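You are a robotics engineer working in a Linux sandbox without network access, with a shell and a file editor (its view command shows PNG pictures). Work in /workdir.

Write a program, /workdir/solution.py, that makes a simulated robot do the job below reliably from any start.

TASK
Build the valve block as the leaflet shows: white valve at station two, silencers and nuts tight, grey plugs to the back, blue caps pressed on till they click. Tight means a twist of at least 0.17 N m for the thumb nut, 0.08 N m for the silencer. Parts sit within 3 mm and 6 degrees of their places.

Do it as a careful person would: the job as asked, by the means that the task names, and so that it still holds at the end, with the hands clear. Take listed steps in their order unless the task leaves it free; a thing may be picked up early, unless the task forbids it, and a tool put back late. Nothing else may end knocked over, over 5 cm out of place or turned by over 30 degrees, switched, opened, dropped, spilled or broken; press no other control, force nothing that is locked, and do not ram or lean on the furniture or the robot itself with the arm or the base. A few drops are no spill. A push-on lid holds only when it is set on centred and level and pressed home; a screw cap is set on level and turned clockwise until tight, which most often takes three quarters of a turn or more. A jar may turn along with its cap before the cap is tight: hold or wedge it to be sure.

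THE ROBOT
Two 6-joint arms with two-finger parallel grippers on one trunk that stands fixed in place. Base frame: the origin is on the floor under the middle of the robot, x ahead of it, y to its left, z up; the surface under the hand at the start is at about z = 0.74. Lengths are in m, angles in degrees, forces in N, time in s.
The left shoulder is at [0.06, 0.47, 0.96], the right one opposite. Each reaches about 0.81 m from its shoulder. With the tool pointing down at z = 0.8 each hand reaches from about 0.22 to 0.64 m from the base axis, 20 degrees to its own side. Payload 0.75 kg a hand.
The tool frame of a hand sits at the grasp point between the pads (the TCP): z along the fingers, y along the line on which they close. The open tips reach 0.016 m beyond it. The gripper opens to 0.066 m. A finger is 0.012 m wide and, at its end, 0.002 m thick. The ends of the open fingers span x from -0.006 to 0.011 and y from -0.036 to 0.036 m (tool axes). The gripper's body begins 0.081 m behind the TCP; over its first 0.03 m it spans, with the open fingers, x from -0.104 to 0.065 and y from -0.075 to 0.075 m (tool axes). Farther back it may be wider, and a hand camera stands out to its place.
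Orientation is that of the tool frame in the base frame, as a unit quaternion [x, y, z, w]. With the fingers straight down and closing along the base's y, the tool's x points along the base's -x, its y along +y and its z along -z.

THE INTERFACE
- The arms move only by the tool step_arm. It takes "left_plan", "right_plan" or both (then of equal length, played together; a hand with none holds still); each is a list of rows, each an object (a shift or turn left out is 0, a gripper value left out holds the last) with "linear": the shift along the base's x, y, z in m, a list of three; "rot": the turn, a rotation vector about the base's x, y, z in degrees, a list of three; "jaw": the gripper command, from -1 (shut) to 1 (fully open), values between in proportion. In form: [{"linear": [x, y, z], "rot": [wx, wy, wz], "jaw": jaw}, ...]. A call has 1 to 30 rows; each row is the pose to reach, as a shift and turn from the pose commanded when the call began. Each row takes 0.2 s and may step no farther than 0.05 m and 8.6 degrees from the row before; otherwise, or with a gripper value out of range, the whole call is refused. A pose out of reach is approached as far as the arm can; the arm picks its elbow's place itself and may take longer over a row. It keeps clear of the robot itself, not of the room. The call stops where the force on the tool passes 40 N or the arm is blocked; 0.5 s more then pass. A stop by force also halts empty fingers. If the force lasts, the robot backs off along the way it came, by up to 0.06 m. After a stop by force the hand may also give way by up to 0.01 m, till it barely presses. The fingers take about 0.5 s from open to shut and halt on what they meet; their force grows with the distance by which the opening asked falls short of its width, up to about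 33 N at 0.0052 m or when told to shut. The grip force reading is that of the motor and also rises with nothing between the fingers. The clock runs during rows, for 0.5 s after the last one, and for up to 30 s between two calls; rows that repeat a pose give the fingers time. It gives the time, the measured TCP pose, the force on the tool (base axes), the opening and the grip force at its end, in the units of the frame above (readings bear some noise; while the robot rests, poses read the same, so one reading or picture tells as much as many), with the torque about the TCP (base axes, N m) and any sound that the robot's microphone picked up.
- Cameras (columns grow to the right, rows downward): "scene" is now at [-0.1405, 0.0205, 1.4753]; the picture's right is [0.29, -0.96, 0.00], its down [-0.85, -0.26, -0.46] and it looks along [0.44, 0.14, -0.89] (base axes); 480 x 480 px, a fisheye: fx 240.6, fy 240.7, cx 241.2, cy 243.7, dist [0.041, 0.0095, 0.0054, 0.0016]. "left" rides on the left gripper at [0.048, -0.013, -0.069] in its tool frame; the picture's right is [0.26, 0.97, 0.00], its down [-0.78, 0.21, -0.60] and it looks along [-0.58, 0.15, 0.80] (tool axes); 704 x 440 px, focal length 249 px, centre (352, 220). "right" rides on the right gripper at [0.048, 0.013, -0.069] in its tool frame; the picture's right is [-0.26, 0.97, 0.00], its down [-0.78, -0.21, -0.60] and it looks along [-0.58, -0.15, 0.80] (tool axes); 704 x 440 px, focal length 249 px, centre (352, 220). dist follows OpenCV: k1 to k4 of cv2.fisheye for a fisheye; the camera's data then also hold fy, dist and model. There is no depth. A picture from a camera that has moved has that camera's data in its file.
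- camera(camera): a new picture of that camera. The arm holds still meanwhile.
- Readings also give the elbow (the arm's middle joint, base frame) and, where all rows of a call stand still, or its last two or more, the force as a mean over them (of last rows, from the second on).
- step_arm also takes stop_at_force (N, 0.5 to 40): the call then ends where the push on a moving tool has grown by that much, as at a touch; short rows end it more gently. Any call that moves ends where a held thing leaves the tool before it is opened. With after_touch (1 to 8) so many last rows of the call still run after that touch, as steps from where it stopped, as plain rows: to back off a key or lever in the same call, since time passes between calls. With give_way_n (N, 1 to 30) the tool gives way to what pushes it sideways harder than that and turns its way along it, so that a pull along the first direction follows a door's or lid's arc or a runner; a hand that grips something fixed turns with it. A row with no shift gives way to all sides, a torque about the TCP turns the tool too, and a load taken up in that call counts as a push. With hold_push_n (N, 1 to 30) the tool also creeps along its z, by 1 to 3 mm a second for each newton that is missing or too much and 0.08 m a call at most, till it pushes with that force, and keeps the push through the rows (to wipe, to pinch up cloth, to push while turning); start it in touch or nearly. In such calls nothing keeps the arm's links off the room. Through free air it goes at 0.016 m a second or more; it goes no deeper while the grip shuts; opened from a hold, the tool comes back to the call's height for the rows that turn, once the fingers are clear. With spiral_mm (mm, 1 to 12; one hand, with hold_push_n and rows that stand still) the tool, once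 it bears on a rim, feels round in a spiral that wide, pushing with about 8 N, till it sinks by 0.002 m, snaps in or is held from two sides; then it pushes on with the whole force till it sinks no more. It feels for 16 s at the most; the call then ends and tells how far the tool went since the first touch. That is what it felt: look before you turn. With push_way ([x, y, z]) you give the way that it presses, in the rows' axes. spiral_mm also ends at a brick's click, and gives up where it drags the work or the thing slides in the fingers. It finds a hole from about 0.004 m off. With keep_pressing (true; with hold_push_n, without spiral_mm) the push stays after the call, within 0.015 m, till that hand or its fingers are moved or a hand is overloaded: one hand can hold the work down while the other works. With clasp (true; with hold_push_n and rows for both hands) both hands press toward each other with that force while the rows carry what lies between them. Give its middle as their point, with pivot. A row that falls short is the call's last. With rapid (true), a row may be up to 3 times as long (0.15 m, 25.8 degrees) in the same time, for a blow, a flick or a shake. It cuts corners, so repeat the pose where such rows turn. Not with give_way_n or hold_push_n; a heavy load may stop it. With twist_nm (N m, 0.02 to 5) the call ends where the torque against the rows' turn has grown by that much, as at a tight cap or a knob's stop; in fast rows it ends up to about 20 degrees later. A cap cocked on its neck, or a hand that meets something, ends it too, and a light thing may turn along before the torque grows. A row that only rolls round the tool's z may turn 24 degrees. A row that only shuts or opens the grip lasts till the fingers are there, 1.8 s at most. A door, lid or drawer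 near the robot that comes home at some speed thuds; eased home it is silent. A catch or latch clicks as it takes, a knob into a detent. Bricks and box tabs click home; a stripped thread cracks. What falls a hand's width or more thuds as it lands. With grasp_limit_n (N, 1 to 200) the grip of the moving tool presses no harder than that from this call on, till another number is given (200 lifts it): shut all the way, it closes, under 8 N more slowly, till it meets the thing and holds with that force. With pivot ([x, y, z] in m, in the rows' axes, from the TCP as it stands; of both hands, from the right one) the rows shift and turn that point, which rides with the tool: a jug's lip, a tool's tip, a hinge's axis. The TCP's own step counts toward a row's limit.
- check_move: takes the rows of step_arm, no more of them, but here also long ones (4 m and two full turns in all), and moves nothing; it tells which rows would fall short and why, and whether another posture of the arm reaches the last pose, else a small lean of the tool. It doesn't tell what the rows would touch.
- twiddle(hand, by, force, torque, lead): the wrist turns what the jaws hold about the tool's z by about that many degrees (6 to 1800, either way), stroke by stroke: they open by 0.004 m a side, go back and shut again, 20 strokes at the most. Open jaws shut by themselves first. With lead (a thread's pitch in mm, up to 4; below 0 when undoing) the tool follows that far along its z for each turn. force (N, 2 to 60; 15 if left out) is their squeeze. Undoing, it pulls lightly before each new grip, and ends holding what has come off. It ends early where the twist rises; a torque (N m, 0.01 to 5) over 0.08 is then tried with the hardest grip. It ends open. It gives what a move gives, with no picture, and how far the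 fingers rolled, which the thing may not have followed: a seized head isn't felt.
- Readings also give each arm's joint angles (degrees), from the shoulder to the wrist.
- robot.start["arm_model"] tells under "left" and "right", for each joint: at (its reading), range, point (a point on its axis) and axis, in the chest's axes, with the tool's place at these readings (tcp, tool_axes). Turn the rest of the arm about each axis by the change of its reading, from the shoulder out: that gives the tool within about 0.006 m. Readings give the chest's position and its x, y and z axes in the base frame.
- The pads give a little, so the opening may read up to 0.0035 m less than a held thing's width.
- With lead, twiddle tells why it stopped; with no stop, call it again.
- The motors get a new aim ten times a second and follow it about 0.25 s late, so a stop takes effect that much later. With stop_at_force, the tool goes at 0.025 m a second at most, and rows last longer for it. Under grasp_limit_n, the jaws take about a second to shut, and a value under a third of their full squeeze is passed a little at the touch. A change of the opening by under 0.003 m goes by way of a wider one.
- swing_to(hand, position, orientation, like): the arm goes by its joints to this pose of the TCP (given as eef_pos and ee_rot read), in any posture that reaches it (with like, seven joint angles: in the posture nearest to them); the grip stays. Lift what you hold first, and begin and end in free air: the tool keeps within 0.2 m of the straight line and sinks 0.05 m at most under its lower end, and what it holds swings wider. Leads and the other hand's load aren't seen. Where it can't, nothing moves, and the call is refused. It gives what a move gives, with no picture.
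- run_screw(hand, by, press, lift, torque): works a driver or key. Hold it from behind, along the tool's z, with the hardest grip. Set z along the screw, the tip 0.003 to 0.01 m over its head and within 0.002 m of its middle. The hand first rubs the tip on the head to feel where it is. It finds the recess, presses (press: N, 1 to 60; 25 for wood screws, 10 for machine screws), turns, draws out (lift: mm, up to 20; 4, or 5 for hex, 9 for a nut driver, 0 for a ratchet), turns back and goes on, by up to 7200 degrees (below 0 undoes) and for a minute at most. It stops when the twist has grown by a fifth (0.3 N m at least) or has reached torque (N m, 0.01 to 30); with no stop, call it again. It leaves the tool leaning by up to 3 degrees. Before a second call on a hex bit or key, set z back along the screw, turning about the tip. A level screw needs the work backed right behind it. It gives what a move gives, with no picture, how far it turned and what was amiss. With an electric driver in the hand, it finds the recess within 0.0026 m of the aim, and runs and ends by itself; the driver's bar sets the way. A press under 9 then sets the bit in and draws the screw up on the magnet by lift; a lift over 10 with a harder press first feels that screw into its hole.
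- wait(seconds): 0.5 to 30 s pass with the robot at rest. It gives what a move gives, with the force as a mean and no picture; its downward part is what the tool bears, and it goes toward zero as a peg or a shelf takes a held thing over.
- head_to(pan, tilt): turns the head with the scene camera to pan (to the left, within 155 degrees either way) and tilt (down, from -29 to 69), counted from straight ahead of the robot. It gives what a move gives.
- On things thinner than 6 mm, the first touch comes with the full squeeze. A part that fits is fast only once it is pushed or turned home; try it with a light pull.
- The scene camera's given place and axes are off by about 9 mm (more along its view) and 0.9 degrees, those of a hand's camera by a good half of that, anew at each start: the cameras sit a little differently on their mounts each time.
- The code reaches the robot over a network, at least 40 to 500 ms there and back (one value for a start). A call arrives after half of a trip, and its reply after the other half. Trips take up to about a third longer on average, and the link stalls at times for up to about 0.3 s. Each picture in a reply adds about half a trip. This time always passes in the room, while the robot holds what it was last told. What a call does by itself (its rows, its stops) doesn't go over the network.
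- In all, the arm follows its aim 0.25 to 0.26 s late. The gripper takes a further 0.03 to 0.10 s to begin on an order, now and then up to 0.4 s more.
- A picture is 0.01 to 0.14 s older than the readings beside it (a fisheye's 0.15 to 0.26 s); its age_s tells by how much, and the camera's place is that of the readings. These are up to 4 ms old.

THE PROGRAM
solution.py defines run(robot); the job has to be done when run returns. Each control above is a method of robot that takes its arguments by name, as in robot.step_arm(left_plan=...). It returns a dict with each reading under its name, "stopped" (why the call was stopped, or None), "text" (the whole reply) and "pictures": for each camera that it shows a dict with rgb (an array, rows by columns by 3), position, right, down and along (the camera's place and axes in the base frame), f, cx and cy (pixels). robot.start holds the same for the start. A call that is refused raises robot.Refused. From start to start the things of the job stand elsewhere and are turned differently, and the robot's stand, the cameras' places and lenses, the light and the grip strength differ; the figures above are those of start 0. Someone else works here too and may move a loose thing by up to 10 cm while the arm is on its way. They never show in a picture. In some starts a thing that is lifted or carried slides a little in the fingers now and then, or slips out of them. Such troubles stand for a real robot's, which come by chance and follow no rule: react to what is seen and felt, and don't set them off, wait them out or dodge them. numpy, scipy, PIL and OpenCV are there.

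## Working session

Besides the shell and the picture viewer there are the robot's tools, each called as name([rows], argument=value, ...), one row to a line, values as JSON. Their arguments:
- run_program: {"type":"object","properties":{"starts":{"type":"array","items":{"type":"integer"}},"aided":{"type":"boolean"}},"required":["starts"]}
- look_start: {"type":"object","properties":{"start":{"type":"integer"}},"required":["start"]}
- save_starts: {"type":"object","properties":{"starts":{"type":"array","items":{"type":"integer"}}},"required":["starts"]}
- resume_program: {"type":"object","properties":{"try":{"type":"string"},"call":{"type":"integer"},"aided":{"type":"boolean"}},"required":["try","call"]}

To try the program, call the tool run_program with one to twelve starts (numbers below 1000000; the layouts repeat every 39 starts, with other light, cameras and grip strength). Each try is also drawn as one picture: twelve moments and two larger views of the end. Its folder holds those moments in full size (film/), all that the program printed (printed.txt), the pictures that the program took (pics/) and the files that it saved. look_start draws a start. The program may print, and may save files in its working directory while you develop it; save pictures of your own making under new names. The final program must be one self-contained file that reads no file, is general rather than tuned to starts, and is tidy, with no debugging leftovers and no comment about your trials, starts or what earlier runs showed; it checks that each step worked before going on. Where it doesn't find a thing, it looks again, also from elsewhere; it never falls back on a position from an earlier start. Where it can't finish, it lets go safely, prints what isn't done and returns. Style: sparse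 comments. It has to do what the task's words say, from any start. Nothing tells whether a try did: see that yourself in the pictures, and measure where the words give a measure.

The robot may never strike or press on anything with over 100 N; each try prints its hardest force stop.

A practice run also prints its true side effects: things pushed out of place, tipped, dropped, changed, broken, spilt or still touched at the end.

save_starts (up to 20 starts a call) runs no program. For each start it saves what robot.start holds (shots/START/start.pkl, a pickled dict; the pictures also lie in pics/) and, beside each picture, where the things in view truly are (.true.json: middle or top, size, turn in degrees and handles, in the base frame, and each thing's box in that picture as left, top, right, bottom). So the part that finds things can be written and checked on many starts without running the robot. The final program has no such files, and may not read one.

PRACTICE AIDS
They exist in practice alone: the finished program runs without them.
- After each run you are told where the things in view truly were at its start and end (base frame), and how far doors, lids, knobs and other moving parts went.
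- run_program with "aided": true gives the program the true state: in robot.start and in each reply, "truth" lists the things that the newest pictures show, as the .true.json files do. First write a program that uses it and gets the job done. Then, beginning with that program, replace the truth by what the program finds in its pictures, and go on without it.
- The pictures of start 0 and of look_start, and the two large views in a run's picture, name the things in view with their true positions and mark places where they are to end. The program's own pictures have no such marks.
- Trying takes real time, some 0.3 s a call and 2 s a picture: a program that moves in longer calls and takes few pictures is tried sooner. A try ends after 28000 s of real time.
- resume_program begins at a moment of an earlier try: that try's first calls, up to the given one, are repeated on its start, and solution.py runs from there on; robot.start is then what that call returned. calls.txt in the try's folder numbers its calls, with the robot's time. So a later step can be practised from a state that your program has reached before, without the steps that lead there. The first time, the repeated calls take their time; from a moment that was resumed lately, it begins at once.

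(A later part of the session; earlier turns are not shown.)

```bash
cd /workdir/src && cat i_bench.py
```

```text
# ---------------------------------------------------------------- the bench

PARK = {"left": tr(300, 620, 1000) @ DOWN, "right": tr(300, -620, 1000) @ DOWN}
FIT_FLOOR = spread(0.25, 0.25, 0.25, 0.08, 0.08, 0.08)
# Only a view of both its ends tells the bar's place along its length and its distance.
BAR_PLAY = spread(0.05, 1, 0.05, 1, 3, 1.5)
# Views on an arm's own side of the manifold: x, y from the manifold, distance, turn and lean.
MANIFOLD_VIEWS = [(0, 280, 0, 0), (90, 230, -60, 0), (100, 210, 70, 0), (30, 230, 0, 35)]
TABLE_VIEWS = [(x, y, 280, 0, 0) for x, y in ((300, 60), (300, 330), (470, 300), (610, 360), (660, 130))]


class Bench:
    """What is known of the things on the table, and how the arms move among them and look at them."""

    def __init__(self, robot):
        self.robot, self.belief = robot, Belief()
        self.arms = [Arm(robot, hand, self.belief) for hand in HANDS]
        self.manifold = Thing("manifold", np.eye(4))
        self.things, self.table_points, self.last_loss = [self.manifold], None, None

    def others(self, *without):
        return [t for t in self.things if t not in without]

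    def loose(self, kind=None):
        return [t for t in self.things if t.seat is None and t.kind in PINCHES and kind in (None, t.kind)]

    def mounted(self):
        return [t for t in self.things if t.seat is not None]

    def place_assembly(self):
        self.manifold.T = self.belief.manifold()
        for thing in self.mounted():
            thing.T = self.manifold.T @ thing.seat

    def assembly(self):
        shape = Shape().join(self.manifold.shape, np.eye(4))
        for thing in self.mounted():
            shape.join(thing.shape, thing.seat)
        return shape

    def route(self, arm, goal):
        """Joint angles that lead over everything on the table to the goal."""
        relief = Relief(self.others(arm.held))
        points = np.vstack(hand_points(round(arm.width)))
        if arm.held:
            points = np.vstack([points, apply(arm.grip, arm.held.shape.edges[:, :3])])
        line = np.linspace(arm.q, goal, 2 * rows_between(arm.hand, arm.q, goal, 30) + 1)
        tools = [arm.tool(q) for q in line]
        height = max(T[2, 3] - relief.over(apply(T, points), 4) for T in tools) + 25
        path = [arm.raised(q, height) for q in line[::2]]
        up = [arm.raised(arm.q, z) for z in np.arange(tools[0][2, 3] + 12, height - 8, 25)]
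        down = [arm.raised(goal, z) for z in np.arange(tools[-1][2, 3], height - 8, 25)]
        return up + path[:len(up) > 0] + path + path[-1:] * (len(down) > 0) + down[::-1]

    def travel(self, arm, T):
        for other in self.arms:
            if other is not arm:
                self.park(other)
        if arm.run_in(T, self.route(arm, arm.joints(T) - arm.sides_for(T))):
            raise Trouble("the arm was stopped on its way")

    def park(self, arm):
        if norm((arm.tool() - PARK[arm.hand])[:3, 3]) > 70 and arm.move(self.route(arm, arm.joints(PARK[arm.hand]))):
            raise Trouble("the arm was stopped on its way")

    def view(self, target, distance=260, turn=0, lean=0, arm=None):
        """Takes a picture of a point, with the nearer arm unless one is given."""
        arm = arm or min(self.arms, key=lambda a: norm(target - SHOULDER[a.hand]))
        T = viewpoint(arm, Relief(self.others(arm.held)), target, distance, turn, lean)
        if T is not None:
            self.travel(arm, T)
            if not arm.held and arm.width < OPEN - 3:
                arm.jaws(OPEN)
        return arm.look()

    def tour(self, views, arms=None):
        for arm in arms or self.arms:
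            side = 1 if arm.hand == "left" else -1
            for x, y, distance, turn, lean in views:
                yield self.view(np.array([x, self.manifold.T[1, 3] + side * y, TABLE + 15]), distance, side * turn, lean, arm)

    def see_manifold(self, picture, reach=4):
        """Finds the manifold in a picture and learns from it. Returns whether it was found."""
        belief, arm, q, assumed = self.belief, picture.arm, picture.q, picture.camera
        shape, others = self.assembly(), [t for t in self.things if t is arm.held and t.seat is None]
        load = gravity(arm.hand, q)

        def view(x):
            return assumed @ inv(belief.tool(arm.hand, q, load, x) @ arm.mount @ belief.lens(arm.hand, x)) @ belief.manifold(x)

        A, T = belief.slopes(view, arm.hand, belief.x), view(belief.x)
        cov = A @ belief.cov @ A.T + FIT_FLOOR
        fit = picture.fit(shape, T, cov, (4, 3, 2, 2), others)
        wide = cov + spread(reach, reach, 0, 0, 0, reach / 2)
        shift, turns = np.sqrt(max(wide[0, 0], wide[1, 1])), min(15, round(np.sqrt(wide[5, 5]) / 1.5))
        radii = (10, 8, 6, 4, 3, 2, 2, 2) if shift > 8 else (6, 4, 3, 2, 2, 2)
        starts = picture.search(shape, T, 2.7 * shift, 3, 3 * np.arange(-turns, turns + 1), others)
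        moved = max((picture.fit(shape, T, wide, radii, others, start) for start in starts + [T]), key=lambda f: f.quality)
        if max(fit.quality, moved.quality) < (0.48 if shift > 8 else 0.33) or moved.seen < 30 + 3 * reach:
            return False
        if moved.quality > fit.quality + 0.04:
            belief.doubt_manifold(reach, reach / 2)
            fit = moved
        belief.update(view, arm.hand, fit, FIT_FLOOR)
        self.place_assembly()
        picture.camera = arm.camera(q)
        return True

    def follow(self, picture):
        """Finds the manifold again after work that may have nudged it."""
        self.belief.doubt_manifold(0.7, 0.3)
        return self.see_manifold(picture)

    def find_manifold(self, arm=None):
        for turn in (0, 50, -50):
            picture = self.view(self.manifold.T[:3, 3], 280, turn, arm=arm)
            if self.see_manifold(picture) or self.see_manifold(picture, 40):
                return
        raise Trouble("the manifold wasn't found")

    def face_manifold(self, pictures):
        """Tells the manifold's front from its back by where the dark ports show."""
        ports, brighter = np.c_[PORTS, [DECK] * 2], 0
        for picture in pictures:
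            here, there = (picture.pixels(apply(self.manifold.T @ rz(a), ports)) for a in (0, 180))
            both = picture.free(here) & picture.free(there[::-1])
            brighter += (sample(picture.image, here) - sample(picture.image, there[::-1]))[both].sum()
        if brighter > 0:
            self.belief.put_manifold(self.manifold.T @ rz(180), 0, 0)
            self.place_assembly()

    def overview(self):
        """Parks both arms and finds the manifold and the leaflet with the scene camera."""
        lines = {arm: (arm.q, arm.joints(PARK[arm.hand])) for arm in self.arms}
        rows = max(rows_between(arm.hand, *line) for arm, line in lines.items()) + 1
        play({arm: list(np.linspace(*line, rows + 1)[1:]) for arm, line in lines.items()})
        for pan, tilt in ((0, 50), (20, 60), (-20, 40)):
            self.robot.head_to(pan=pan, tilt=tilt)
            (T, score), leaflet = find_in_scene(self.robot.camera(camera="scene")["pictures"]["scene"])
            if score > 0.7:
                self.belief.put_manifold(T, 14, 2)
                self.place_assembly()
                return Thing("leaflet", *leaflet)
        raise Trouble("the manifold wasn't found")

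    def calibrate(self, pictures, earlier):
        """Learns an arm's errors from its pictures, in one order after another till they all agree."""
        belief, results = self.belief, []
        x, cov = belief.x, belief.cov
        for begin in range(len(pictures)):
            belief.x, belief.cov, used = x.copy(), cov.copy(), list(earlier)
            for picture in pictures[begin:] + pictures[:begin]:
                used.append(picture.renewed())
                if self.see_manifold(picture):
                    self.face_manifold([p.renewed() for p in used])
            qualities = [p.renewed().fit(self.manifold.shape, belief.manifold(), FIT_FLOOR, (2, 2)).quality for p in pictures]
            results.append((np.mean(qualities), belief.x, belief.cov))
            if min(qualities) > 0.66:
                break
        quality, belief.x, belief.cov = max(results, key=lambda result: result[0])
        self.place_assembly()
        return quality

    def survey(self):
        leaflet = self.overview()
        self.things.append(leaflet)
        behind, pictures = inv(self.manifold.T) @ leaflet.T, []
        for arm in self.arms:
            views = list(self.tour([(self.manifold.T[0, 3], *view) for view in MANIFOLD_VIEWS], [arm]))
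            self.calibrate(views, pictures)
            for picture in self.tour(TABLE_VIEWS, [arm]):
                self.see_manifold(picture)
                views.append(picture)
            pictures += views
        pictures = [picture.renewed() for picture in pictures]
        leaflet.T = place_leaflet(pictures, self.manifold.T @ rz(180 * (yaw_of(self.manifold.T) > 0)) @ behind)
        for kind in KINDS:
            found = [thing for picture in pictures for thing in sightings(picture, kind, self.things)]
            self.gather(found, 0.4 if kind in PINCHES else 0.25)
        self.find_missing()
        hull = ConvexHull([t.middle()[:2] for t in self.things]).equations
        grid = lattice(range(270, 700, 10), range(-500, 501, 10), [TABLE])
        self.table_points = grid[(grid[:, :2] @ hull[:, :2].T + hull[:, 2] < 10).all(1)]

    def lacking(self, kind):
        return COUNTS[kind] - sum(t.kind == kind for t in self.things)

    def gather(self, found, least):
        """Takes the best sightings for the things that aren't known yet."""
        for thing in sorted(found, key=SCORE, reverse=True):
            apart = all(norm(thing.middle() - t.middle()) > 16 for t in self.things if t.kind not in ("rest", "holder"))
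            if self.lacking(thing.kind) and apart and thing.score > least:
                self.things.append(thing)

    def forget(self, thing):
        self.things.remove(thing)
        self.last_loss = np.r_[thing.middle()[:2], TABLE]

    def missing(self):
        return [kind for kind in KINDS if kind in PINCHES and self.lacking(kind)]

    def hunt_at(self, point):
        if self.missing():
            pictures = [self.view(point, *how) for how in ((220, 80), (220, 0), (220, -80), (330, 0))]
            for picture in pictures:
                self.follow(picture)
            for kind in self.missing():
                seats = [self.manifold.T @ seat for other, seat in STEPS if other == kind]
                self.gather(list(Hunt(pictures, kind, self.things).sightings(point, seats)), 0.33)

    def find_missing(self):
        """Looks for lost parts where the last one went missing, then all over the table and the manifold."""
        loss, self.last_loss, found = self.last_loss, None, []
        if loss is not None:
            self.hunt_at(loss)
        for dx, dy, turn in ((70, -70, -30), (0, 130, 30), (100, 50, 0)):
            for arm, (x, y, *_) in itertools.product(self.arms, TABLE_VIEWS):
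                for picture in self.tour([(x + dx, y + dy, 240, turn, 0)] if self.missing() else [], [arm]):
                    found += [thing for kind in self.missing() for thing in sightings(picture, kind, self.things)]
                    self.gather(found, 0.4)
            faint = [t for t in sorted(found, key=SCORE) if self.lacking(t.kind) and t.score > 0.15][-1:]
            for point in [t.middle() for t in faint] + [apply(self.manifold.T, (-3 * turn, 0, DECK))]:
                self.hunt_at(point)
            found = []

    def hover(self, thing):
        """How far a thing is thought to be over the table or the holder that must be bearing it."""
        height = apply(thing.T, thing.shape.points)[:, 2].min() - TABLE
        holders = [apply(t.T, t.shape.points) for t in self.things if t.kind == "holder"]
        if thing.kind == "silencer" and tilt_of(thing.T) < 20 and any(gap(P, thing.middle()) < 0 for P in holders):
            return height - 7
        return height * (height < 6)

    def locate(self, picture, thing):
        """Finds a loose thing anew from close by. Returns whether it lies as it was thought to."""
        others, middle = self.others(thing), thing.middle()
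        ray = (middle - picture.camera[:3, 3]) / (middle[2] - picture.camera[2, 3])
        yaws = (-6, -3, 0, 3, 6) if KINDS[thing.kind].period or tilt_of(thing.T) > 45 else [0]
        heights = np.array([-1, 0, 1]) * min(5, thing.shape.radius / 12) - self.hover(thing)
        starts = [picture.search(thing.shape, pose(z * ray) @ thing.T, 12, 1.5, yaws, others, 1) for z in heights]
        best = best_match(picture, thing.kind, sum(starts, [thing.T]), spread(3, 3, 1.5, 1, 1, 5), others, (5, 4, 3, 2, 2, 2), 0.55)
        nearby = [t for t in sightings(picture, thing.kind, others) if norm(t.middle() - middle) < 40 and t.score > best.score + 0.06]
        best = max([best] + nearby, key=SCORE)
        if best.score < 0.28:
            self.forget(thing)
            raise Trouble(f"the {thing.kind} isn't where it was")
        change = inv(thing.T) @ best.T
        if not KINDS[thing.kind].period and tilt_of(change) < 45:
            change = change @ rz(-yaw_of(change))
        thing.T = thing.T @ change
        return abs(self.hover(thing)) < 5.5 and norm(thing.middle() - middle) < 16 and norm(turn_of(change)) < 12

    def see_held(self, picture):
        """Measures how the held part sits in the fingers."""
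        arm = picture.arm
        thing, pads = arm.held, arm.tool() @ tr(*PAD)
        T = arm.tool() @ arm.grip
        cov = about(inv(T) @ pads, BAR_PLAY if thing.kind == "bar" else spread(2, 0.7, 2, 1.5, 4, 1.5))
        slides = [pads @ pose((x, 0, z), (0, a, 0)) @ inv(pads) @ T for x, z, a in lattice((0, -4, 4), (0, -4, 4), (0, -10, 10))]
        fits = [picture.fit(thing.shape, T, cov, (6, 4, 3, 2, 2, 2), start=start) for start in slides]
        fit = max(fits, key=lambda f: f.quality + 0.08 * (f is fits[0]))
        if fit.quality < 0.3:
            raise Trouble(f"the {thing.kind} doesn't sit right in the fingers")
        thing.T = fit.T
        arm.grip = inv(arm.tool()) @ fit.T

    def off_seat(self, picture, thing):
        """A mounted part's pose as seen from its seat, or None if it doesn't show there."""
        others = self.others(thing)
        starts = [thing.T @ tr(z=z) @ rz(a) for z, a in ((0, 0), (4, 0), (8, 0), (0, 10), (0, -10))]
        fits = [picture.fit(thing.shape, T, spread(1, 1, 1.5, 1.5, 1.5, 4), (4, 3, 2, 2), others) for T in starts]
        fit = max(fits, key=lambda f: f.quality + 0.08 * (f is fits[0]))
        if fit.quality < 0.3:
            return None
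        off = inv(thing.T) @ fit.T
        return off if KINDS[thing.kind].period else off @ rz(-yaw_of(off))
```

run_program(starts=[130,132,135,138,140,148,152,155,146,145,150,141], aided=true)

```text
start 130: the program ran to its end; ended at 2810 s after 1230 calls; force stops 0; side effects: none; picture: runs/048_start130/film.png
truly, at the start (base frame, m): valve manifold middle [0.51, 0.007, 0.785], turned -81.0 degrees; seal plate middle [0.563, -0.339, 0.757], turned -106.0 degrees; clamp bar middle [0.496, -0.319, 0.76], turned -106.0 degrees; solenoid valve middle [0.667, 0.257, 0.772], turned 110.0 degrees; valve coil middle [0.377, 0.161, 0.754], turned -170.0 degrees; solenoid valve middle [0.516, 0.219, 0.772], turned 120.0 degrees; valve coil middle [0.527, 0.42, 0.754], turned 59.0 degrees; solenoid valve middle [0.476, 0.355, 0.772], turned 132.0 degrees; valve coil middle [0.326, 0.012, 0.754], turned -163.0 degrees; solenoid valve middle [0.642, 0.389, 0.772], turned -137.0 degrees; valve coil middle [0.443, 0.285, 0.754], turned 34.0 degrees; coil cap middle [0.342, 0.271, 0.746], turned 142.0 degrees; coil cap middle [0.391, 0.241, 0.746], turned -145.0 degrees; coil cap middle [0.389, 0.047, 0.746], turned -1.0 degrees; coil cap middle [0.388, -0.078, 0.746], turned 29.0 degrees; thumb nut middle [0.294, -0.111, 0.747], turned -60.0 degrees
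truly, at the end (base frame, m): valve manifold middle [0.421, 0.014, 0.785], turned -84.0 degrees; seal plate middle [0.421, 0.014, 0.772], turned 96.0 degrees; clamp bar middle [0.496, -0.319, 0.76], turned -106.0 degrees; solenoid valve middle [0.667, 0.257, 0.772], turned 110.0 degrees; valve coil middle [0.319, 0.14, 0.754], turned -150.0 degrees; solenoid valve middle [0.516, 0.219, 0.772], turned 120.0 degrees; valve coil middle [0.527, 0.42, 0.754], turned 59.0 degrees; solenoid valve middle [0.476, 0.355, 0.772], turned 132.0 degrees; valve coil middle [0.326, 0.012, 0.754], turned -163.0 degrees; solenoid valve middle [0.642, 0.389, 0.772], turned -137.0 degrees; valve coil middle [0.443, 0.285, 0.754], turned 34.0 degrees; coil cap middle [0.391, 0.241, 0.746], turned -145.0 degrees; coil cap middle [0.357, -0.061, 0.746], turned 30.0 degrees; silencer middle [0.416, 0.148, 0.782], turned -108.0 degrees
Trouble: dropped.
Trouble: dropped.
Trouble: dropped.
Trouble: dropped.
Trouble: there is no way to handle a part.
Trouble: the seal isn't where it was.

start 132: the program ran to its end; ended at 3086 s after 1464 calls; force stops 0; side effects: none; picture: runs/048_start132/film.png
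truly, at the start (base frame, m): valve manifold middle [0.483, 0.051, 0.785], turned -90.0 degrees; seal plate middle [0.569, -0.287, 0.757], turned -82.0 degrees; clamp bar middle [0.499, -0.297, 0.76], turned -82.0 degrees; solenoid valve middle [0.569, 0.305, 0.772], turned -13.0 degrees; valve coil middle [0.612, 0.08, 0.754], turned 42.0 degrees; solenoid valve middle [0.6, 0.223, 0.772], turned 105.0 degrees; valve coil middle [0.331, 0.114, 0.754], turned 157.0 degrees; solenoid valve middle [0.669, 0.379, 0.772], turned -60.0 degrees; valve coil middle [0.416, 0.239, 0.754], turned 98.0 degrees; solenoid valve middle [0.438, 0.39, 0.772], turned -127.0 degrees; valve coil middle [0.295, 0.294, 0.754], turned -55.0 degrees; coil cap middle [0.286, 0.186, 0.746], turned -152.0 degrees; coil cap middle [0.391, 0.119, 0.746], turned 6.0 degrees; coil cap middle [0.374, 0.018, 0.746], turned 1.0 degrees; coil cap middle [0.29, 0.034, 0.746], turned 11.0 degrees; thumb nut middle [0.324, -0.057, 0.747], turned 123.0 degrees
truly, at the end (base frame, m): valve manifold middle [0.412, 0.051, 0.785], turned -91.0 degrees; seal plate middle [0.412, 0.052, 0.772], turned -91.0 degrees; clamp bar middle [0.396, 0.052, 0.813], turned -91.0 degrees; solenoid valve middle [0.413, 0.111, 0.806], turned -90.0 degrees; valve coil middle [0.429, 0.031, 0.818], turned 89.0 degrees; solenoid valve middle [0.412, 0.071, 0.806], turned -91.0 degrees; valve coil middle [0.43, 0.071, 0.818], turned -91.0 degrees; solenoid valve middle [0.412, 0.031, 0.806], turned -91.0 degrees; valve coil middle [0.429, -0.009, 0.818], turned -91.0 degrees; solenoid valve middle [0.411, -0.009, 0.806], turned -91.0 degrees; valve coil middle [0.43, 0.112, 0.818], turned -85.0 degrees; coil cap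 middle [0.424, 0.031, 0.838], turned -123.0 degrees; coil cap middle [0.424, 0.071, 0.838], turned 96.0 degrees; coil cap middle [0.423, -0.009, 0.838], turned 22.0 degrees; coil cap middle [0.425, 0.111, 0.838], turned 40.0 degrees; thumb nut middle [0.397, 0.15, 0.825], turned -56.0 degrees
Trouble: dropped.
Trouble: dropped.
Trouble: dropped.
Trouble: the arm was stopped on its way.
Trouble: dropped.
Trouble: dropped.
Trouble: the nut isn't where it was.
Trouble: dropped.
Trouble: dropped.
Trouble: dropped.
Trouble: dropped.

start 135: the program ran to its end; ended at 2354 s after 1310 calls; force stops 0; side effects: none; picture: runs/048_start135/film.png
truly, at the start (base frame, m): valve manifold middle [0.553, 0.051, 0.785], turned -74.0 degrees; seal plate middle [0.604, -0.247, 0.757], turned -86.0 degrees; clamp bar middle [0.535, -0.252, 0.76], turned -86.0 degrees; solenoid valve middle [0.574, 0.286, 0.772], turned -55.0 degrees; valve coil middle [0.619, 0.346, 0.754], turned 51.0 degrees; solenoid valve middle [0.447, 0.249, 0.772], turned -88.0 degrees; valve coil middle [0.332, 0.312, 0.754], turned -26.0 degrees; solenoid valve middle [0.53, 0.432, 0.772], turned -91.0 degrees; valve coil middle [0.495, 0.319, 0.754], turned -35.0 degrees; solenoid valve middle [0.685, 0.41, 0.772], turned 127.0 degrees; valve coil middle [0.283, 0.145, 0.754], turned 41.0 degrees; coil cap middle [0.409, 0.065, 0.746], turned -98.0 degrees; coil cap middle [0.387, 0.123, 0.746], turned 120.0 degrees; coil cap middle [0.379, -0.013, 0.746], turned 107.0 degrees; coil cap middle [0.36, 0.052, 0.746], turned -32.0 degrees; thumb nut middle [0.309, -0.069, 0.747], turned -5.0 degrees
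truly, at the end (base frame, m): valve manifold middle [0.417, 0.049, 0.785], turned -92.0 degrees; seal plate middle [0.417, 0.049, 0.772], turned -92.0 degrees; clamp bar middle [0.401, 0.049, 0.813], turned -92.0 degrees; solenoid valve middle [0.415, -0.011, 0.806], turned -91.0 degrees; valve coil middle [0.433, -0.012, 0.818], turned -91.0 degrees; solenoid valve middle [0.417, 0.068, 0.806], turned -92.0 degrees; valve coil middle [0.434, 0.027, 0.818], turned -92.0 degrees; solenoid valve middle [0.419, 0.109, 0.806], turned -91.0 degrees; valve coil middle [0.436, 0.108, 0.818], turned -92.0 degrees; solenoid valve middle [0.416, 0.028, 0.806], turned -92.0 degrees; valve coil middle [0.435, 0.068, 0.818], turned -92.0 degrees; coil cap middle [0.429, 0.068, 0.838], turned -66.0 degrees; coil cap middle [0.431, 0.108, 0.838], turned 119.0 degrees; coil cap middle [0.427, -0.011, 0.838], turned -104.0 degrees; coil cap middle [0.428, 0.028, 0.838], turned -133.0 degrees; thumb nut middle [0.398, -0.049, 0.825], turned 121.0 degrees
Trouble: dropped.
Trouble: dropped.
Trouble: the valve wasn't lifted.
Trouble: dropped.
Trouble: there is no way to handle a part.

start 138: the program ran to its end; ended at 4184 s after 1586 calls; force stops 1, the hardest at 46 N; side effects: vt silencer0 on the floor; picture: runs/048_start138/film.png
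truly, at the start (base frame, m): valve manifold middle [0.567, 0.047, 0.785], turned -90.0 degrees; seal plate middle [0.589, -0.254, 0.757], turned -95.0 degrees; clamp bar middle [0.519, -0.249, 0.76], turned -95.0 degrees; solenoid valve middle [0.715, 0.32, 0.772], turned 76.0 degrees; valve coil middle [0.721, 0.241, 0.754], turned -45.0 degrees; solenoid valve middle [0.571, 0.276, 0.772], turned -65.0 degrees; valve coil middle [0.53, 0.58, 0.754], turned -59.0 degrees; solenoid valve middle [0.533, 0.401, 0.772], turned 61.0 degrees; valve coil middle [0.389, 0.329, 0.754], turned -38.0 degrees; solenoid valve middle [0.707, 0.402, 0.772], turned -6.0 degrees; valve coil middle [0.476, 0.325, 0.754], turned -127.0 degrees; coil cap middle [0.371, 0.193, 0.746], turned -88.0 degrees; coil cap middle [0.426, 0.186, 0.746], turned 127.0 degrees; coil cap middle [0.343, 0.106, 0.746], turned 52.0 degrees; coil cap middle [0.427, 0.069, 0.746], turned 72.0 degrees; thumb nut middle [0.437, 0.02, 0.747], turned -104.0 degrees
truly, at the end (base frame, m): valve manifold middle [0.411, 0.09, 0.785], turned -87.0 degrees; seal plate middle [0.589, -0.254, 0.757], turned -95.0 degrees; clamp bar middle [0.519, -0.249, 0.76], turned -95.0 degrees; solenoid valve middle [0.715, 0.32, 0.772], turned 76.0 degrees; valve coil middle [0.721, 0.241, 0.754], turned -45.0 degrees; solenoid valve middle [0.571, 0.276, 0.772], turned -65.0 degrees; valve coil middle [0.53, 0.58, 0.754], turned -59.0 degrees; solenoid valve middle [0.533, 0.401, 0.772], turned 61.0 degrees; valve coil middle [0.389, 0.329, 0.754], turned -38.0 degrees; solenoid valve middle [0.707, 0.402, 0.772], turned -6.0 degrees; valve coil middle [0.405, 0.367, 0.754], turned -144.0 degrees; coil cap middle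 [0.577, 0.457, 0.746], turned 111.0 degrees; thumb nut middle [0.452, -0.153, 0.747], turned -135.0 degrees; thumb nut middle [0.443, -0.223, 0.747], turned 52.0 degrees; silencer middle [0.412, 0.224, 0.782], turned 161.0 degrees
Trouble: the hand met something.
Trouble: dropped.
Trouble: there is no way to handle a part.
Trouble: dropped.
Trouble: the silencer isn't where it was.
Trouble: a silencer wasn't found.
Trouble: a silencer wasn't found.
Trouble: a silencer wasn't found.
Trouble: a silencer wasn't found.
Trouble: a silencer wasn't found.
Trouble: a silencer wasn't found.
Trouble: a silencer wasn't found.
Trouble: a silencer wasn't found.

start 140: the program ran to its end; ended at 2379 s after 1235 calls; force stops 0; side effects: none; picture: runs/048_start140/film.png
truly, at the start (base frame, m): valve manifold middle [0.524, -0.041, 0.785], turned -91.0 degrees; seal plate middle [0.645, -0.321, 0.757], turned -79.0 degrees; clamp bar middle [0.576, -0.335, 0.76], turned -79.0 degrees; solenoid valve middle [0.555, 0.22, 0.772], turned 125.0 degrees; valve coil middle [0.446, 0.356, 0.754], turned 59.0 degrees; solenoid valve middle [0.648, 0.139, 0.772], turned 9.0 degrees; valve coil middle [0.661, 0.06, 0.754], turned 174.0 degrees; solenoid valve middle [0.621, 0.299, 0.772], turned 60.0 degrees; valve coil middle [0.48, 0.219, 0.754], turned 79.0 degrees; solenoid valve middle [0.802, 0.326, 0.772], turned 164.0 degrees; valve coil middle [0.33, 0.089, 0.754], turned 178.0 degrees; coil cap middle [0.417, 0.083, 0.746], turned -94.0 degrees; coil cap middle [0.404, 0.016, 0.746], turned -163.0 degrees; coil cap middle [0.335, -0.081, 0.746], turned -118.0 degrees; coil cap middle [0.377, -0.083, 0.746], turned -31.0 degrees; thumb nut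 middle [0.438, -0.205, 0.747], turned 174.0 degrees
truly, at the end (base frame, m): valve manifold middle [0.429, -0.021, 0.785], turned -91.0 degrees; seal plate middle [0.429, -0.021, 0.772], turned -91.0 degrees; clamp bar middle [0.413, -0.02, 0.813], turned 89.0 degrees; solenoid valve middle [0.431, 0.039, 0.806], turned -91.0 degrees; valve coil middle [0.448, 0.038, 0.818], turned -91.0 degrees; solenoid valve middle [0.43, -0.001, 0.806], turned -91.0 degrees; valve coil middle [0.446, -0.041, 0.818], turned -92.0 degrees; valve coil middle [0.663, -0.009, 0.751], turned -152.0 degrees; solenoid valve middle [0.427, -0.081, 0.806], turned -91.0 degrees; valve coil middle [0.447, -0.002, 0.818], turned -92.0 degrees; coil cap middle [0.439, -0.261, 0.746], turned -61.0 degrees; silencer middle [0.44, 0.113, 0.782], turned 74.0 degrees; silencer holder middle [0.362, -0.262, 0.747], turned -61.0 degrees
Trouble: dropped.
Trouble: dropped.
Trouble: dropped.
Trouble: dropped.
Trouble: there is no way to handle a part.
Trouble: there is no way to handle a part.
Trouble: there is no way to handle a part.
Trouble: there is no way to handle a part.
Trouble: there is no way to handle a part.
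Trouble: there is no way to handle a part.
Trouble: there is no way to handle a part.
Trouble: there is no way to handle a part.
Trouble: there is no way to handle a part.

start 148: the program ran to its end; ended at 3845 s after 1518 calls; force stops 0; side effects: none; picture: runs/048_start148/film.png
truly, at the start (base frame, m): valve manifold middle [0.41, -0.016, 0.785], turned -96.0 degrees; seal plate middle [0.492, -0.345, 0.757], turned -90.0 degrees; clamp bar middle [0.422, -0.345, 0.76], turned -90.0 degrees; solenoid valve middle [0.64, 0.174, 0.772], turned 69.0 degrees; valve coil middle [0.518, -0.039, 0.754], turned 135.0 degrees; solenoid valve middle [0.484, 0.206, 0.772], turned -159.0 degrees; valve coil middle [0.565, 0.203, 0.754], turned 15.0 degrees; solenoid valve middle [0.472, 0.322, 0.772], turned 137.0 degrees; valve coil middle [0.521, 0.121, 0.754], turned -177.0 degrees; solenoid valve middle [0.388, 0.264, 0.772], turned 10.0 degrees; valve coil middle [0.332, 0.255, 0.754], turned -84.0 degrees; coil cap middle [0.318, 0.054, 0.746], turned 79.0 degrees; thumb nut middle [0.337, -0.211, 0.747], turned -72.0 degrees; silencer middle [0.272, -0.251, 0.766], turned 66.0 degrees; silencer middle [0.361, -0.292, 0.759], turned 144.0 degrees; silencer holder middle [0.262, -0.274, 0.747], turned -114.0 degrees
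truly, at the end (base frame, m): valve manifold middle [0.395, -0.014, 0.785], turned -95.0 degrees; seal plate middle [0.395, -0.014, 0.772], turned -95.0 degrees; clamp bar middle [0.38, -0.012, 0.813], turned 85.0 degrees; solenoid valve middle [0.39, -0.073, 0.806], turned -95.0 degrees; valve coil middle [0.518, -0.039, 0.754], turned 135.0 degrees; solenoid valve middle [0.397, 0.006, 0.806], turned -95.0 degrees; valve coil middle [0.427, 0.22, 0.754], turned -120.0 degrees; solenoid valve middle [0.393, -0.034, 0.806], turned -95.0 degrees; valve coil middle [0.255, 0.109, 0.754], turned -150.0 degrees; solenoid valve middle [0.4, 0.046, 0.806], turned -95.0 degrees; valve coil middle [0.332, 0.255, 0.754], turned -84.0 degrees; coil cap middle [0.241, 0.069, 0.746], turned -45.0 degrees; coil cap middle [0.318, 0.054, 0.746], turned 79.0 degrees; coil cap middle [0.279, -0.05, 0.746], turned 90.0 degrees; thumb nut middle [0.454, -0.168, 0.752], turned 90.0 degrees; silencer middle [0.391, -0.148, 0.782], turned -87.0 degrees
Trouble: dropped.
Trouble: the white valve wasn't lifted.
Trouble: dropped.
Trouble: dropped.
Trouble: the arm was stopped on its way.
Trouble: dropped.
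Trouble: dropped.
Trouble: dropped.
Trouble: dropped.
Trouble: the nut wasn't lifted.
Trouble: the nut isn't where it was.
Trouble: the nut isn't where it was.
Trouble: the nut isn't where it was.
Trouble: the nut isn't where it was.
Trouble: there is no way to handle a part.
Trouble: the nut isn't where it was.

start 152: the program ran to its end; ended at 5685 s after 2473 calls; force stops 0; side effects: vt clip0 on the floor; picture: runs/048_start152/film.png
truly, at the start (base frame, m): valve manifold middle [0.502, -0.2, 0.785], turned -93.0 degrees; seal plate middle [0.577, -0.481, 0.757], turned -82.0 degrees; clamp bar middle [0.508, -0.49, 0.76], turned -82.0 degrees; solenoid valve middle [0.533, 0.011, 0.772], turned 130.0 degrees; valve coil middle [0.325, 0.159, 0.754], turned -61.0 degrees; solenoid valve middle [0.61, 0.052, 0.772], turned -61.0 degrees; valve coil middle [0.33, 0.054, 0.754], turned -26.0 degrees; solenoid valve middle [0.544, 0.112, 0.772], turned -19.0 degrees; valve coil middle [0.37, 0.254, 0.754], turned -106.0 degrees; solenoid valve middle [0.555, 0.241, 0.772], turned -137.0 degrees; valve coil middle [0.429, 0.023, 0.754], turned 172.0 degrees; coil cap middle [0.357, -0.027, 0.746], turned 113.0 degrees; coil cap middle [0.36, -0.151, 0.746], turned -138.0 degrees; coil cap middle [0.393, -0.083, 0.746], turned 107.0 degrees; thumb nut middle [0.296, -0.167, 0.747], turned 25.0 degrees; silencer middle [0.295, -0.254, 0.759], turned 96.0 degrees
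truly, at the end (base frame, m): valve manifold middle [0.422, -0.209, 0.785], turned -93.0 degrees; seal plate middle [0.422, -0.209, 0.772], turned 87.0 degrees; clamp bar middle [0.406, -0.207, 0.813], turned 87.0 degrees; solenoid valve middle [0.419, -0.268, 0.806], turned -93.0 degrees; valve coil middle [0.439, -0.229, 0.818], turned -93.0 degrees; solenoid valve middle [0.423, -0.189, 0.806], turned -93.0 degrees; valve coil middle [0.443, -0.15, 0.818], turned -93.0 degrees; solenoid valve middle [0.421, -0.228, 0.806], turned -93.0 degrees; valve coil middle [0.437, -0.269, 0.818], turned -92.0 degrees; solenoid valve middle [0.425, -0.148, 0.806], turned -93.0 degrees; valve coil middle [0.44, -0.19, 0.818], turned -93.0 degrees; thumb nut middle [0.401, -0.306, 0.825], turned -6.0 degrees; silencer middle [0.424, -0.343, 0.782], turned -156.0 degrees; silencer holder middle [0.4, -0.425, 0.747], turned -90.0 degrees; ribbed rest middle [0.553, -0.484, 0.747], turned -82.0 degrees
Trouble: dropped.
Trouble: dropped.
Trouble: the coil isn't where it was.
Trouble: dropped.
Trouble: dropped.
Trouble: dropped.
Trouble: the cap isn't where it was.
Trouble: dropped.
Trouble: a cap wasn't found.
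Trouble: a cap wasn't found.
Trouble: a cap wasn't found.
Trouble: a cap wasn't found.
Trouble: a cap wasn't found.
Trouble: a cap wasn't found.
Trouble: a cap wasn't found.
Trouble: a cap wasn't found.
Trouble: a cap wasn't found.

start 155: the program ran to its end; ended at 2726 s after 1437 calls; force stops 0; side effects: none; picture: runs/048_start155/film.png
truly, at the start (base frame, m): valve manifold middle [0.541, -0.029, 0.785], turned -93.0 degrees; seal plate middle [0.681, -0.353, 0.757], turned -92.0 degrees; clamp bar middle [0.611, -0.351, 0.76], turned -92.0 degrees; solenoid valve middle [0.458, 0.256, 0.772], turned -120.0 degrees; valve coil middle [0.425, 0.348, 0.754], turned 27.0 degrees; solenoid valve middle [0.666, 0.194, 0.772], turned -33.0 degrees; valve coil middle [0.548, 0.241, 0.754], turned 108.0 degrees; solenoid valve middle [0.608, 0.361, 0.772], turned -134.0 degrees; valve coil middle [0.329, 0.186, 0.754], turned 140.0 degrees; solenoid valve middle [0.636, 0.47, 0.772], turned -10.0 degrees; valve coil middle [0.643, 0.052, 0.754], turned 78.0 degrees; coil cap middle [0.438, 0.195, 0.746], turned 105.0 degrees; coil cap middle [0.432, -0.064, 0.746], turned -9.0 degrees; coil cap middle [0.416, -0.006, 0.746], turned -68.0 degrees; coil cap middle [0.325, -0.029, 0.746], turned 83.0 degrees; thumb nut middle [0.394, -0.155, 0.747], turned 112.0 degrees
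truly, at the end (base frame, m): valve manifold middle [0.416, -0.003, 0.785], turned -90.0 degrees; seal plate middle [0.416, -0.003, 0.772], turned -89.0 degrees; clamp bar middle [0.4, -0.002, 0.813], turned -90.0 degrees; solenoid valve middle [0.415, 0.057, 0.806], turned -90.0 degrees; valve coil middle [0.433, -0.022, 0.818], turned -91.0 degrees; solenoid valve middle [0.416, 0.017, 0.806], turned -90.0 degrees; valve coil middle [0.433, 0.057, 0.818], turned -90.0 degrees; solenoid valve middle [0.416, -0.023, 0.806], turned -89.0 degrees; valve coil middle [0.434, 0.017, 0.818], turned -91.0 degrees; solenoid valve middle [0.416, -0.062, 0.806], turned -90.0 degrees; valve coil middle [0.434, -0.062, 0.818], turned -90.0 degrees; coil cap middle [0.428, -0.062, 0.838], turned 148.0 degrees; coil cap middle [0.428, -0.023, 0.838], turned -21.0 degrees; coil cap middle [0.427, 0.057, 0.838], turned -68.0 degrees; coil cap middle [0.428, 0.017, 0.838], turned 82.0 degrees; thumb nut middle [0.399, 0.095, 0.825], turned -163.0 degrees
Trouble: dropped.
Trouble: dropped.
Trouble: dropped.
Trouble: dropped.
Trouble: the valve wasn't lifted.
Trouble: the nut isn't where it was.
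Trouble: dropped.
Trouble: dropped.
Trouble: the coil wasn't lifted.
Trouble: dropped.
Trouble: the cap isn't where it was.

start 146: the program ran to its end; ended at 2839 s after 1294 calls; force stops 0; side effects: none; picture: runs/048_start146/film.png
truly, at the start (base frame, m): valve manifold middle [0.535, -0.084, 0.785], turned 80.0 degrees; seal plate middle [0.581, -0.38, 0.757], turned -77.0 degrees; clamp bar middle [0.513, -0.396, 0.76], turned -77.0 degrees; solenoid valve middle [0.49, 0.217, 0.772], turned 61.0 degrees; valve coil middle [0.35, 0.144, 0.754], turned -114.0 degrees; solenoid valve middle [0.612, 0.131, 0.772], turned -159.0 degrees; valve coil middle [0.458, 0.157, 0.754], turned -160.0 degrees; solenoid valve middle [0.625, 0.365, 0.772], turned 58.0 degrees; valve coil middle [0.295, 0.35, 0.754], turned -156.0 degrees; solenoid valve middle [0.511, 0.364, 0.772], turned -82.0 degrees; valve coil middle [0.623, 0.197, 0.754], turned -50.0 degrees; coil cap middle [0.355, 0.078, 0.746], turned 102.0 degrees; coil cap middle [0.367, -0.011, 0.746], turned -80.0 degrees; coil cap middle [0.4, -0.089, 0.746], turned 93.0 degrees; coil cap middle [0.333, -0.085, 0.746], turned -111.0 degrees; thumb nut middle [0.394, -0.154, 0.747], turned 124.0 degrees
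truly, at the end (base frame, m): valve manifold middle [0.386, -0.053, 0.785], turned 83.0 degrees; seal plate middle [0.386, -0.053, 0.772], turned 83.0 degrees; clamp bar middle [0.402, -0.055, 0.813], turned 83.0 degrees; solenoid valve middle [0.378, -0.113, 0.806], turned 83.0 degrees; valve coil middle [0.308, 0.248, 0.754], turned -120.0 degrees; solenoid valve middle [0.383, -0.073, 0.806], turned 83.0 degrees; valve coil middle [0.458, 0.157, 0.754], turned -160.0 degrees; solenoid valve middle [0.393, 0.006, 0.806], turned 83.0 degrees; valve coil middle [0.295, 0.35, 0.754], turned -156.0 degrees; solenoid valve middle [0.388, -0.034, 0.806], turned 83.0 degrees; valve coil middle [0.623, 0.197, 0.754], turned -50.0 degrees; coil cap middle [0.379, 0.209, 0.746], turned 132.0 degrees; coil cap middle [0.458, -0.269, 0.746], turned -171.0 degrees; thumb nut middle [0.39, -0.153, 0.825], turned -112.0 degrees; thumb nut middle [0.393, 0.046, 0.777], turned -18.0 degrees; silencer middle [0.394, 0.081, 0.782], turned -178.0 degrees
Trouble: dropped.
Trouble: dropped.
Trouble: dropped.
Trouble: dropped.
Trouble: dropped.
Trouble: dropped.
Trouble: dropped.
Trouble: there is no way to handle a part.
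Trouble: there is no way to handle a part.
Trouble: there is no way to handle a part.
Trouble: there is no way to handle a part.
Trouble: there is no way to handle a part.
Trouble: there is no way to handle a part.
Trouble: there is no way to handle a part.
Trouble: there is no way to handle a part.

start 145: the program ran to its end; ended at 5020 s after 2220 calls; force stops 0; side effects: vt clip1 is still touched; picture: runs/048_start145/film.png
truly, at the start (base frame, m): valve manifold middle [0.48, 0.032, 0.785], turned -89.0 degrees; seal plate middle [0.567, -0.306, 0.757], turned -107.0 degrees; clamp bar middle [0.5, -0.285, 0.76], turned -107.0 degrees; solenoid valve middle [0.395, 0.315, 0.772], turned -168.0 degrees; valve coil middle [0.569, 0.028, 0.754], turned -1.0 degrees; solenoid valve middle [0.567, 0.219, 0.772], turned -94.0 degrees; valve coil middle [0.537, 0.271, 0.754], turned 8.0 degrees; solenoid valve middle [0.651, 0.342, 0.772], turned -114.0 degrees; valve coil middle [0.454, 0.253, 0.754], turned 90.0 degrees; solenoid valve middle [0.605, 0.516, 0.772], turned 102.0 degrees; valve coil middle [0.562, 0.368, 0.754], turned -22.0 degrees; coil cap middle [0.374, 0.167, 0.746], turned -91.0 degrees; coil cap middle [0.311, 0.058, 0.746], turned 89.0 degrees; coil cap middle [0.376, 0.04, 0.746], turned -96.0 degrees; coil cap middle [0.376, 0.093, 0.746], turned 21.0 degrees; thumb nut middle [0.278, 0.006, 0.747], turned -155.0 degrees
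truly, at the end (base frame, m): valve manifold middle [0.411, 0.039, 0.785], turned -88.0 degrees; seal plate middle [0.412, 0.038, 0.772], turned -88.0 degrees; clamp bar middle [0.395, 0.038, 0.813], turned -88.0 degrees; solenoid valve middle [0.409, 0.099, 0.806], turned -87.0 degrees; valve coil middle [0.43, 0.02, 0.818], turned -87.0 degrees; solenoid valve middle [0.411, 0.058, 0.806], turned -88.0 degrees; valve coil middle [0.432, -0.021, 0.818], turned -88.0 degrees; solenoid valve middle [0.414, -0.022, 0.806], turned -88.0 degrees; valve coil middle [0.428, 0.059, 0.818], turned -86.0 degrees; solenoid valve middle [0.413, 0.019, 0.806], turned -87.0 degrees; valve coil middle [0.427, 0.099, 0.818], turned -88.0 degrees; coil cap middle [0.425, 0.019, 0.838], turned 84.0 degrees; coil cap middle [0.423, 0.059, 0.838], turned -86.0 degrees; coil cap middle [0.421, 0.099, 0.838], turned 24.0 degrees; thumb nut middle [0.392, 0.136, 0.825], turned -8.0 degrees; silencer middle [0.425, -0.095, 0.782], turned -93.0 degrees
Trouble: dropped.
Trouble: dropped.
Trouble: dropped.
Trouble: dropped.
Trouble: dropped.
Trouble: dropped.
Trouble: dropped.
Trouble: dropped.
Trouble: the cap isn't where it was.
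Trouble: a cap wasn't found.
Trouble: a cap wasn't found.
Trouble: a cap wasn't found.
Trouble: a cap wasn't found.
Trouble: a cap wasn't found.
Trouble: a cap wasn't found.
Trouble: a cap wasn't found.
Trouble: a cap wasn't found.

start 150: the program ran to its end; ended at 3384 s after 1432 calls; force stops 0; side effects: vt nut1 on the floor; picture: runs/048_start150/film.png
truly, at the start (base frame, m): valve manifold middle [0.485, 0.07, 0.785], turned -90.0 degrees; seal plate middle [0.555, -0.261, 0.757], turned -88.0 degrees; clamp bar middle [0.485, -0.264, 0.76], turned -88.0 degrees; solenoid valve middle [0.666, 0.262, 0.772], turned 130.0 degrees; valve coil middle [0.444, 0.362, 0.754], turned -89.0 degrees; solenoid valve middle [0.586, 0.171, 0.772], turned -107.0 degrees; valve coil middle [0.346, 0.192, 0.754], turned 150.0 degrees; solenoid valve middle [0.566, 0.331, 0.772], turned 169.0 degrees; valve coil middle [0.297, 0.323, 0.754], turned 113.0 degrees; solenoid valve middle [0.694, 0.407, 0.772], turned -149.0 degrees; valve coil middle [0.577, 0.248, 0.754], turned -76.0 degrees; coil cap middle [0.361, 0.279, 0.746], turned -39.0 degrees; coil cap middle [0.297, 0.111, 0.746], turned -80.0 degrees; coil cap middle [0.395, 0.107, 0.746], turned 104.0 degrees; coil cap middle [0.335, 0.03, 0.746], turned -15.0 degrees; thumb nut middle [0.385, -0.036, 0.747], turned 76.0 degrees
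truly, at the end (base frame, m): valve manifold middle [0.416, 0.064, 0.785], turned -87.0 degrees; seal plate middle [0.416, 0.064, 0.772], turned -87.0 degrees; clamp bar middle [0.4, 0.063, 0.813], turned -87.0 degrees; solenoid valve middle [0.419, 0.004, 0.806], turned -88.0 degrees; valve coil middle [0.444, 0.362, 0.754], turned -89.0 degrees; solenoid valve middle [0.415, 0.084, 0.806], turned -87.0 degrees; valve coil middle [0.415, 0.279, 0.754], turned -120.0 degrees; solenoid valve middle [0.413, 0.124, 0.806], turned -87.0 degrees; valve coil middle [0.297, 0.323, 0.754], turned 113.0 degrees; solenoid valve middle [0.417, 0.044, 0.806], turned -87.0 degrees; valve coil middle [0.577, 0.248, 0.754], turned -76.0 degrees
Trouble: the cap isn't where it was.
Trouble: dropped.
Trouble: dropped.
Trouble: the arm was stopped on its way.
Trouble: dropped.
Trouble: dropped.
Trouble: the bar wasn't lifted.
Trouble: dropped.
Trouble: dropped.
Trouble: there is no way to handle a part.
Trouble: there is no way to handle a part.
Trouble: the nut isn't where it was.
Trouble: the nut isn't where it was.
Trouble: the nut isn't where it was.
Trouble: there is no way to handle a part.
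Trouble: the nut isn't where it was.
Trouble: the nut isn't where it was.

start 141: the program ran to its end; ended at 2438 s after 1172 calls; force stops 0; side effects: none; picture: runs/048_start141/film.png
truly, at the start (base frame, m): valve manifold middle [0.488, -0.034, 0.785], turned -67.0 degrees; seal plate middle [0.528, -0.363, 0.757], turned -104.0 degrees; clamp bar middle [0.46, -0.347, 0.76], turned -104.0 degrees; solenoid valve middle [0.672, 0.249, 0.772], turned 64.0 degrees; valve coil middle [0.307, 0.156, 0.754], turned 130.0 degrees; solenoid valve middle [0.487, 0.23, 0.772], turned 0.0 degrees; valve coil middle [0.422, 0.19, 0.754], turned 24.0 degrees; solenoid valve middle [0.488, 0.312, 0.772], turned -114.0 degrees; valve coil middle [0.278, -0.017, 0.754], turned -11.0 degrees; solenoid valve middle [0.459, 0.394, 0.772], turned 114.0 degrees; valve coil middle [0.364, 0.256, 0.754], turned 76.0 degrees; coil cap middle [0.324, 0.044, 0.746], turned -4.0 degrees; coil cap middle [0.353, 0.114, 0.746], turned 85.0 degrees; coil cap middle [0.321, -0.059, 0.746], turned -120.0 degrees; thumb nut middle [0.34, 0.001, 0.747], turned -89.0 degrees; silencer middle [0.301, -0.137, 0.759], turned -72.0 degrees
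truly, at the end (base frame, m): valve manifold middle [0.402, -0.033, 0.785], turned -82.0 degrees; seal plate middle [0.402, -0.032, 0.772], turned -82.0 degrees; clamp bar middle [0.386, -0.034, 0.813], turned -83.0 degrees; solenoid valve middle [0.405, -0.052, 0.806], turned -82.0 degrees; valve coil middle [0.428, -0.089, 0.818], turned -83.0 degrees; solenoid valve middle [0.4, -0.012, 0.806], turned -82.0 degrees; valve coil middle [0.423, -0.049, 0.818], turned -82.0 degrees; solenoid valve middle [0.394, 0.027, 0.806], turned -82.0 degrees; valve coil middle [0.417, -0.01, 0.818], turned -82.0 degrees; solenoid valve middle [0.41, -0.092, 0.806], turned -82.0 degrees; valve coil middle [0.412, 0.029, 0.818], turned -83.0 degrees; coil cap middle [0.417, -0.05, 0.838], turned 34.0 degrees; coil cap middle [0.406, 0.028, 0.838], turned 124.0 degrees; coil cap middle [0.412, -0.011, 0.838], turned -82.0 degrees; thumb nut middle [0.373, 0.062, 0.825], turned 56.0 degrees; silencer middle [0.392, 0.101, 0.782], turned 33.0 degrees
Trouble: dropped.
Trouble: dropped.
Trouble: dropped.
Trouble: dropped.
Trouble: dropped.
Trouble: the cap isn't where it was.
```

```bash
cd /workdir/dev && tail -40 ../runs/048_start130/out.txt | cut -c1-170
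```

```text
#1011   picked False 0.74 w 65.9 
#1011 MOVE seal left w 56 [430.   7. 770. -85.   1.] lean 8 -> seat 0.0 lean 8 [ -51.   57.   52.   -1.   66. -148.]
#1014   locate True 0.74 [-0.5 -0.1 -0.7 -0.1  0.1 -0.2]
#1023   picked False 0.81 w 65.9 
#1023 MOVE seal left w 56 [429.   7. 770. -85.   2.] lean 1 -> seat 0.0 lean 0 [ -51.   57.   52.    4.   73. -150.]
#1026   locate True 0.75 [ 0.5  0.3  2.  -0.4 -1.1  0.3]
#1036   picked False 0.75 w 65.9 
#1036 MOVE seal left w 56 [430.   8. 770. -85.   3.] lean 9 -> seat 0.0 lean 8 [ -51.   57.   52.   -1.   66. -148.]
#1039   locate True 0.79 [ 0.7 -0.4  0.2 -0.1 -0.2 -0.2]
#1048   picked False 0.85 w 65.9 
#1048 MOVE seal left w 56 [429.   7. 769. -85.   4.] lean 4 -> seat 0.0 lean 0 [ -51.   57.   52.    4.   73. -150.]
#1051   locate True 0.76 [ 0.2  0.1  1.5 -0.3 -1.3  0.2]
#1062   picked False 0.73 w 65.9 
#1062 MOVE seal right w 56 [430.   8. 769. -84.   8.] lean 16 -> seat 0.0 lean 15 [ 49.  55.  56.  13.  58. 128.]
#1068   locate True 0.79 [ 0.3 -0.1 -2.3 -0.   0.7 -0.5]
#1079   picked False 0.47 w 65.9 
#1079 MOVE seal left w 56 [430.   6. 767. -85.  13.] lean 20 -> seat 0.0 lean 15 [-50.  53.  60.  -7.  56.  37.]
#1085   locate True 0.45 [ 2.9  0.2  0.2  0.  -0.3  1.1]
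#1093   picked False 0.2 w 65.9 
#1093 MOVE seal left w 56 [430.   4. 767. -86.  22.] lean 24 -> seat 0.0 lean 8 [ -51.   57.   52.   -1.   66. -148.]
#1096 TROUBLE the seal isn't where it was
#1098 manifold left q 0.63 seen 862 [-4.69 -5.98 -0.01  0.01 -0.01  0.07]
#1168   found seal 0.52 [433.  12. 769.  95.   0.]
#1168 SITE [423.6  10.7 740.  -84.8   0. ]
#1168 MOVE seal left w 56 [433.  12. 769.  95.   0.] lean 0 -> seat 0.0 lean 0 [ -53.   62.   42.    4.   78. -152.]
#1171   locate True 0.75 [-0.1 10.   0.4  0.4  0.4  0.1]
#1180   picked False 0.85 w 65.9 
#1180 MOVE seal left w 56 [423.  12. 770.  95.   0.] lean 0 -> seat 0.0 lean 0 [ -53.   62.   42.    4.   78. -152.]
#1183   locate True 0.84 [-0.4  0.2 -0.1  0.1  0.1 -0. ]
#1192   picked False 0.85 w 65.9 
#1192 MOVE seal left w 56 [423.  12. 770.  95.   0.] lean 0 -> seat 0.0 lean 0 [ -53.   62.   42.    4.   78. -152.]
#1195   locate True 0.84 [-0.3  0.3 -0.   0.1  0.1  0. ]
#1203   picked False 0.86 w 65.9 
#1203 MOVE seal left w 56 [423.  12. 770.  95.   0.] lean 0 -> seat 0.0 lean 0 [ -53.   62.   42.    4.   78. -152.]
#1206   locate True 0.86 [-0.4  0.2 -0.  -0.   0.1  0. ]
#1214   picked False 0.82 w 65.9 
#1214 MOVE seal left w 56 [423.  12. 770.  95.   0.] lean 0 -> seat 0.0 lean 0 [ -53.   62.   42.    4.   78. -152.]
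#1217   locate True 0.89 [-0.2  0.1  0.   0.1  0.3 -0. ]
#1226   picked False 0.85 w 65.9 
#1226 TROUBLE too many attempts have failed
```

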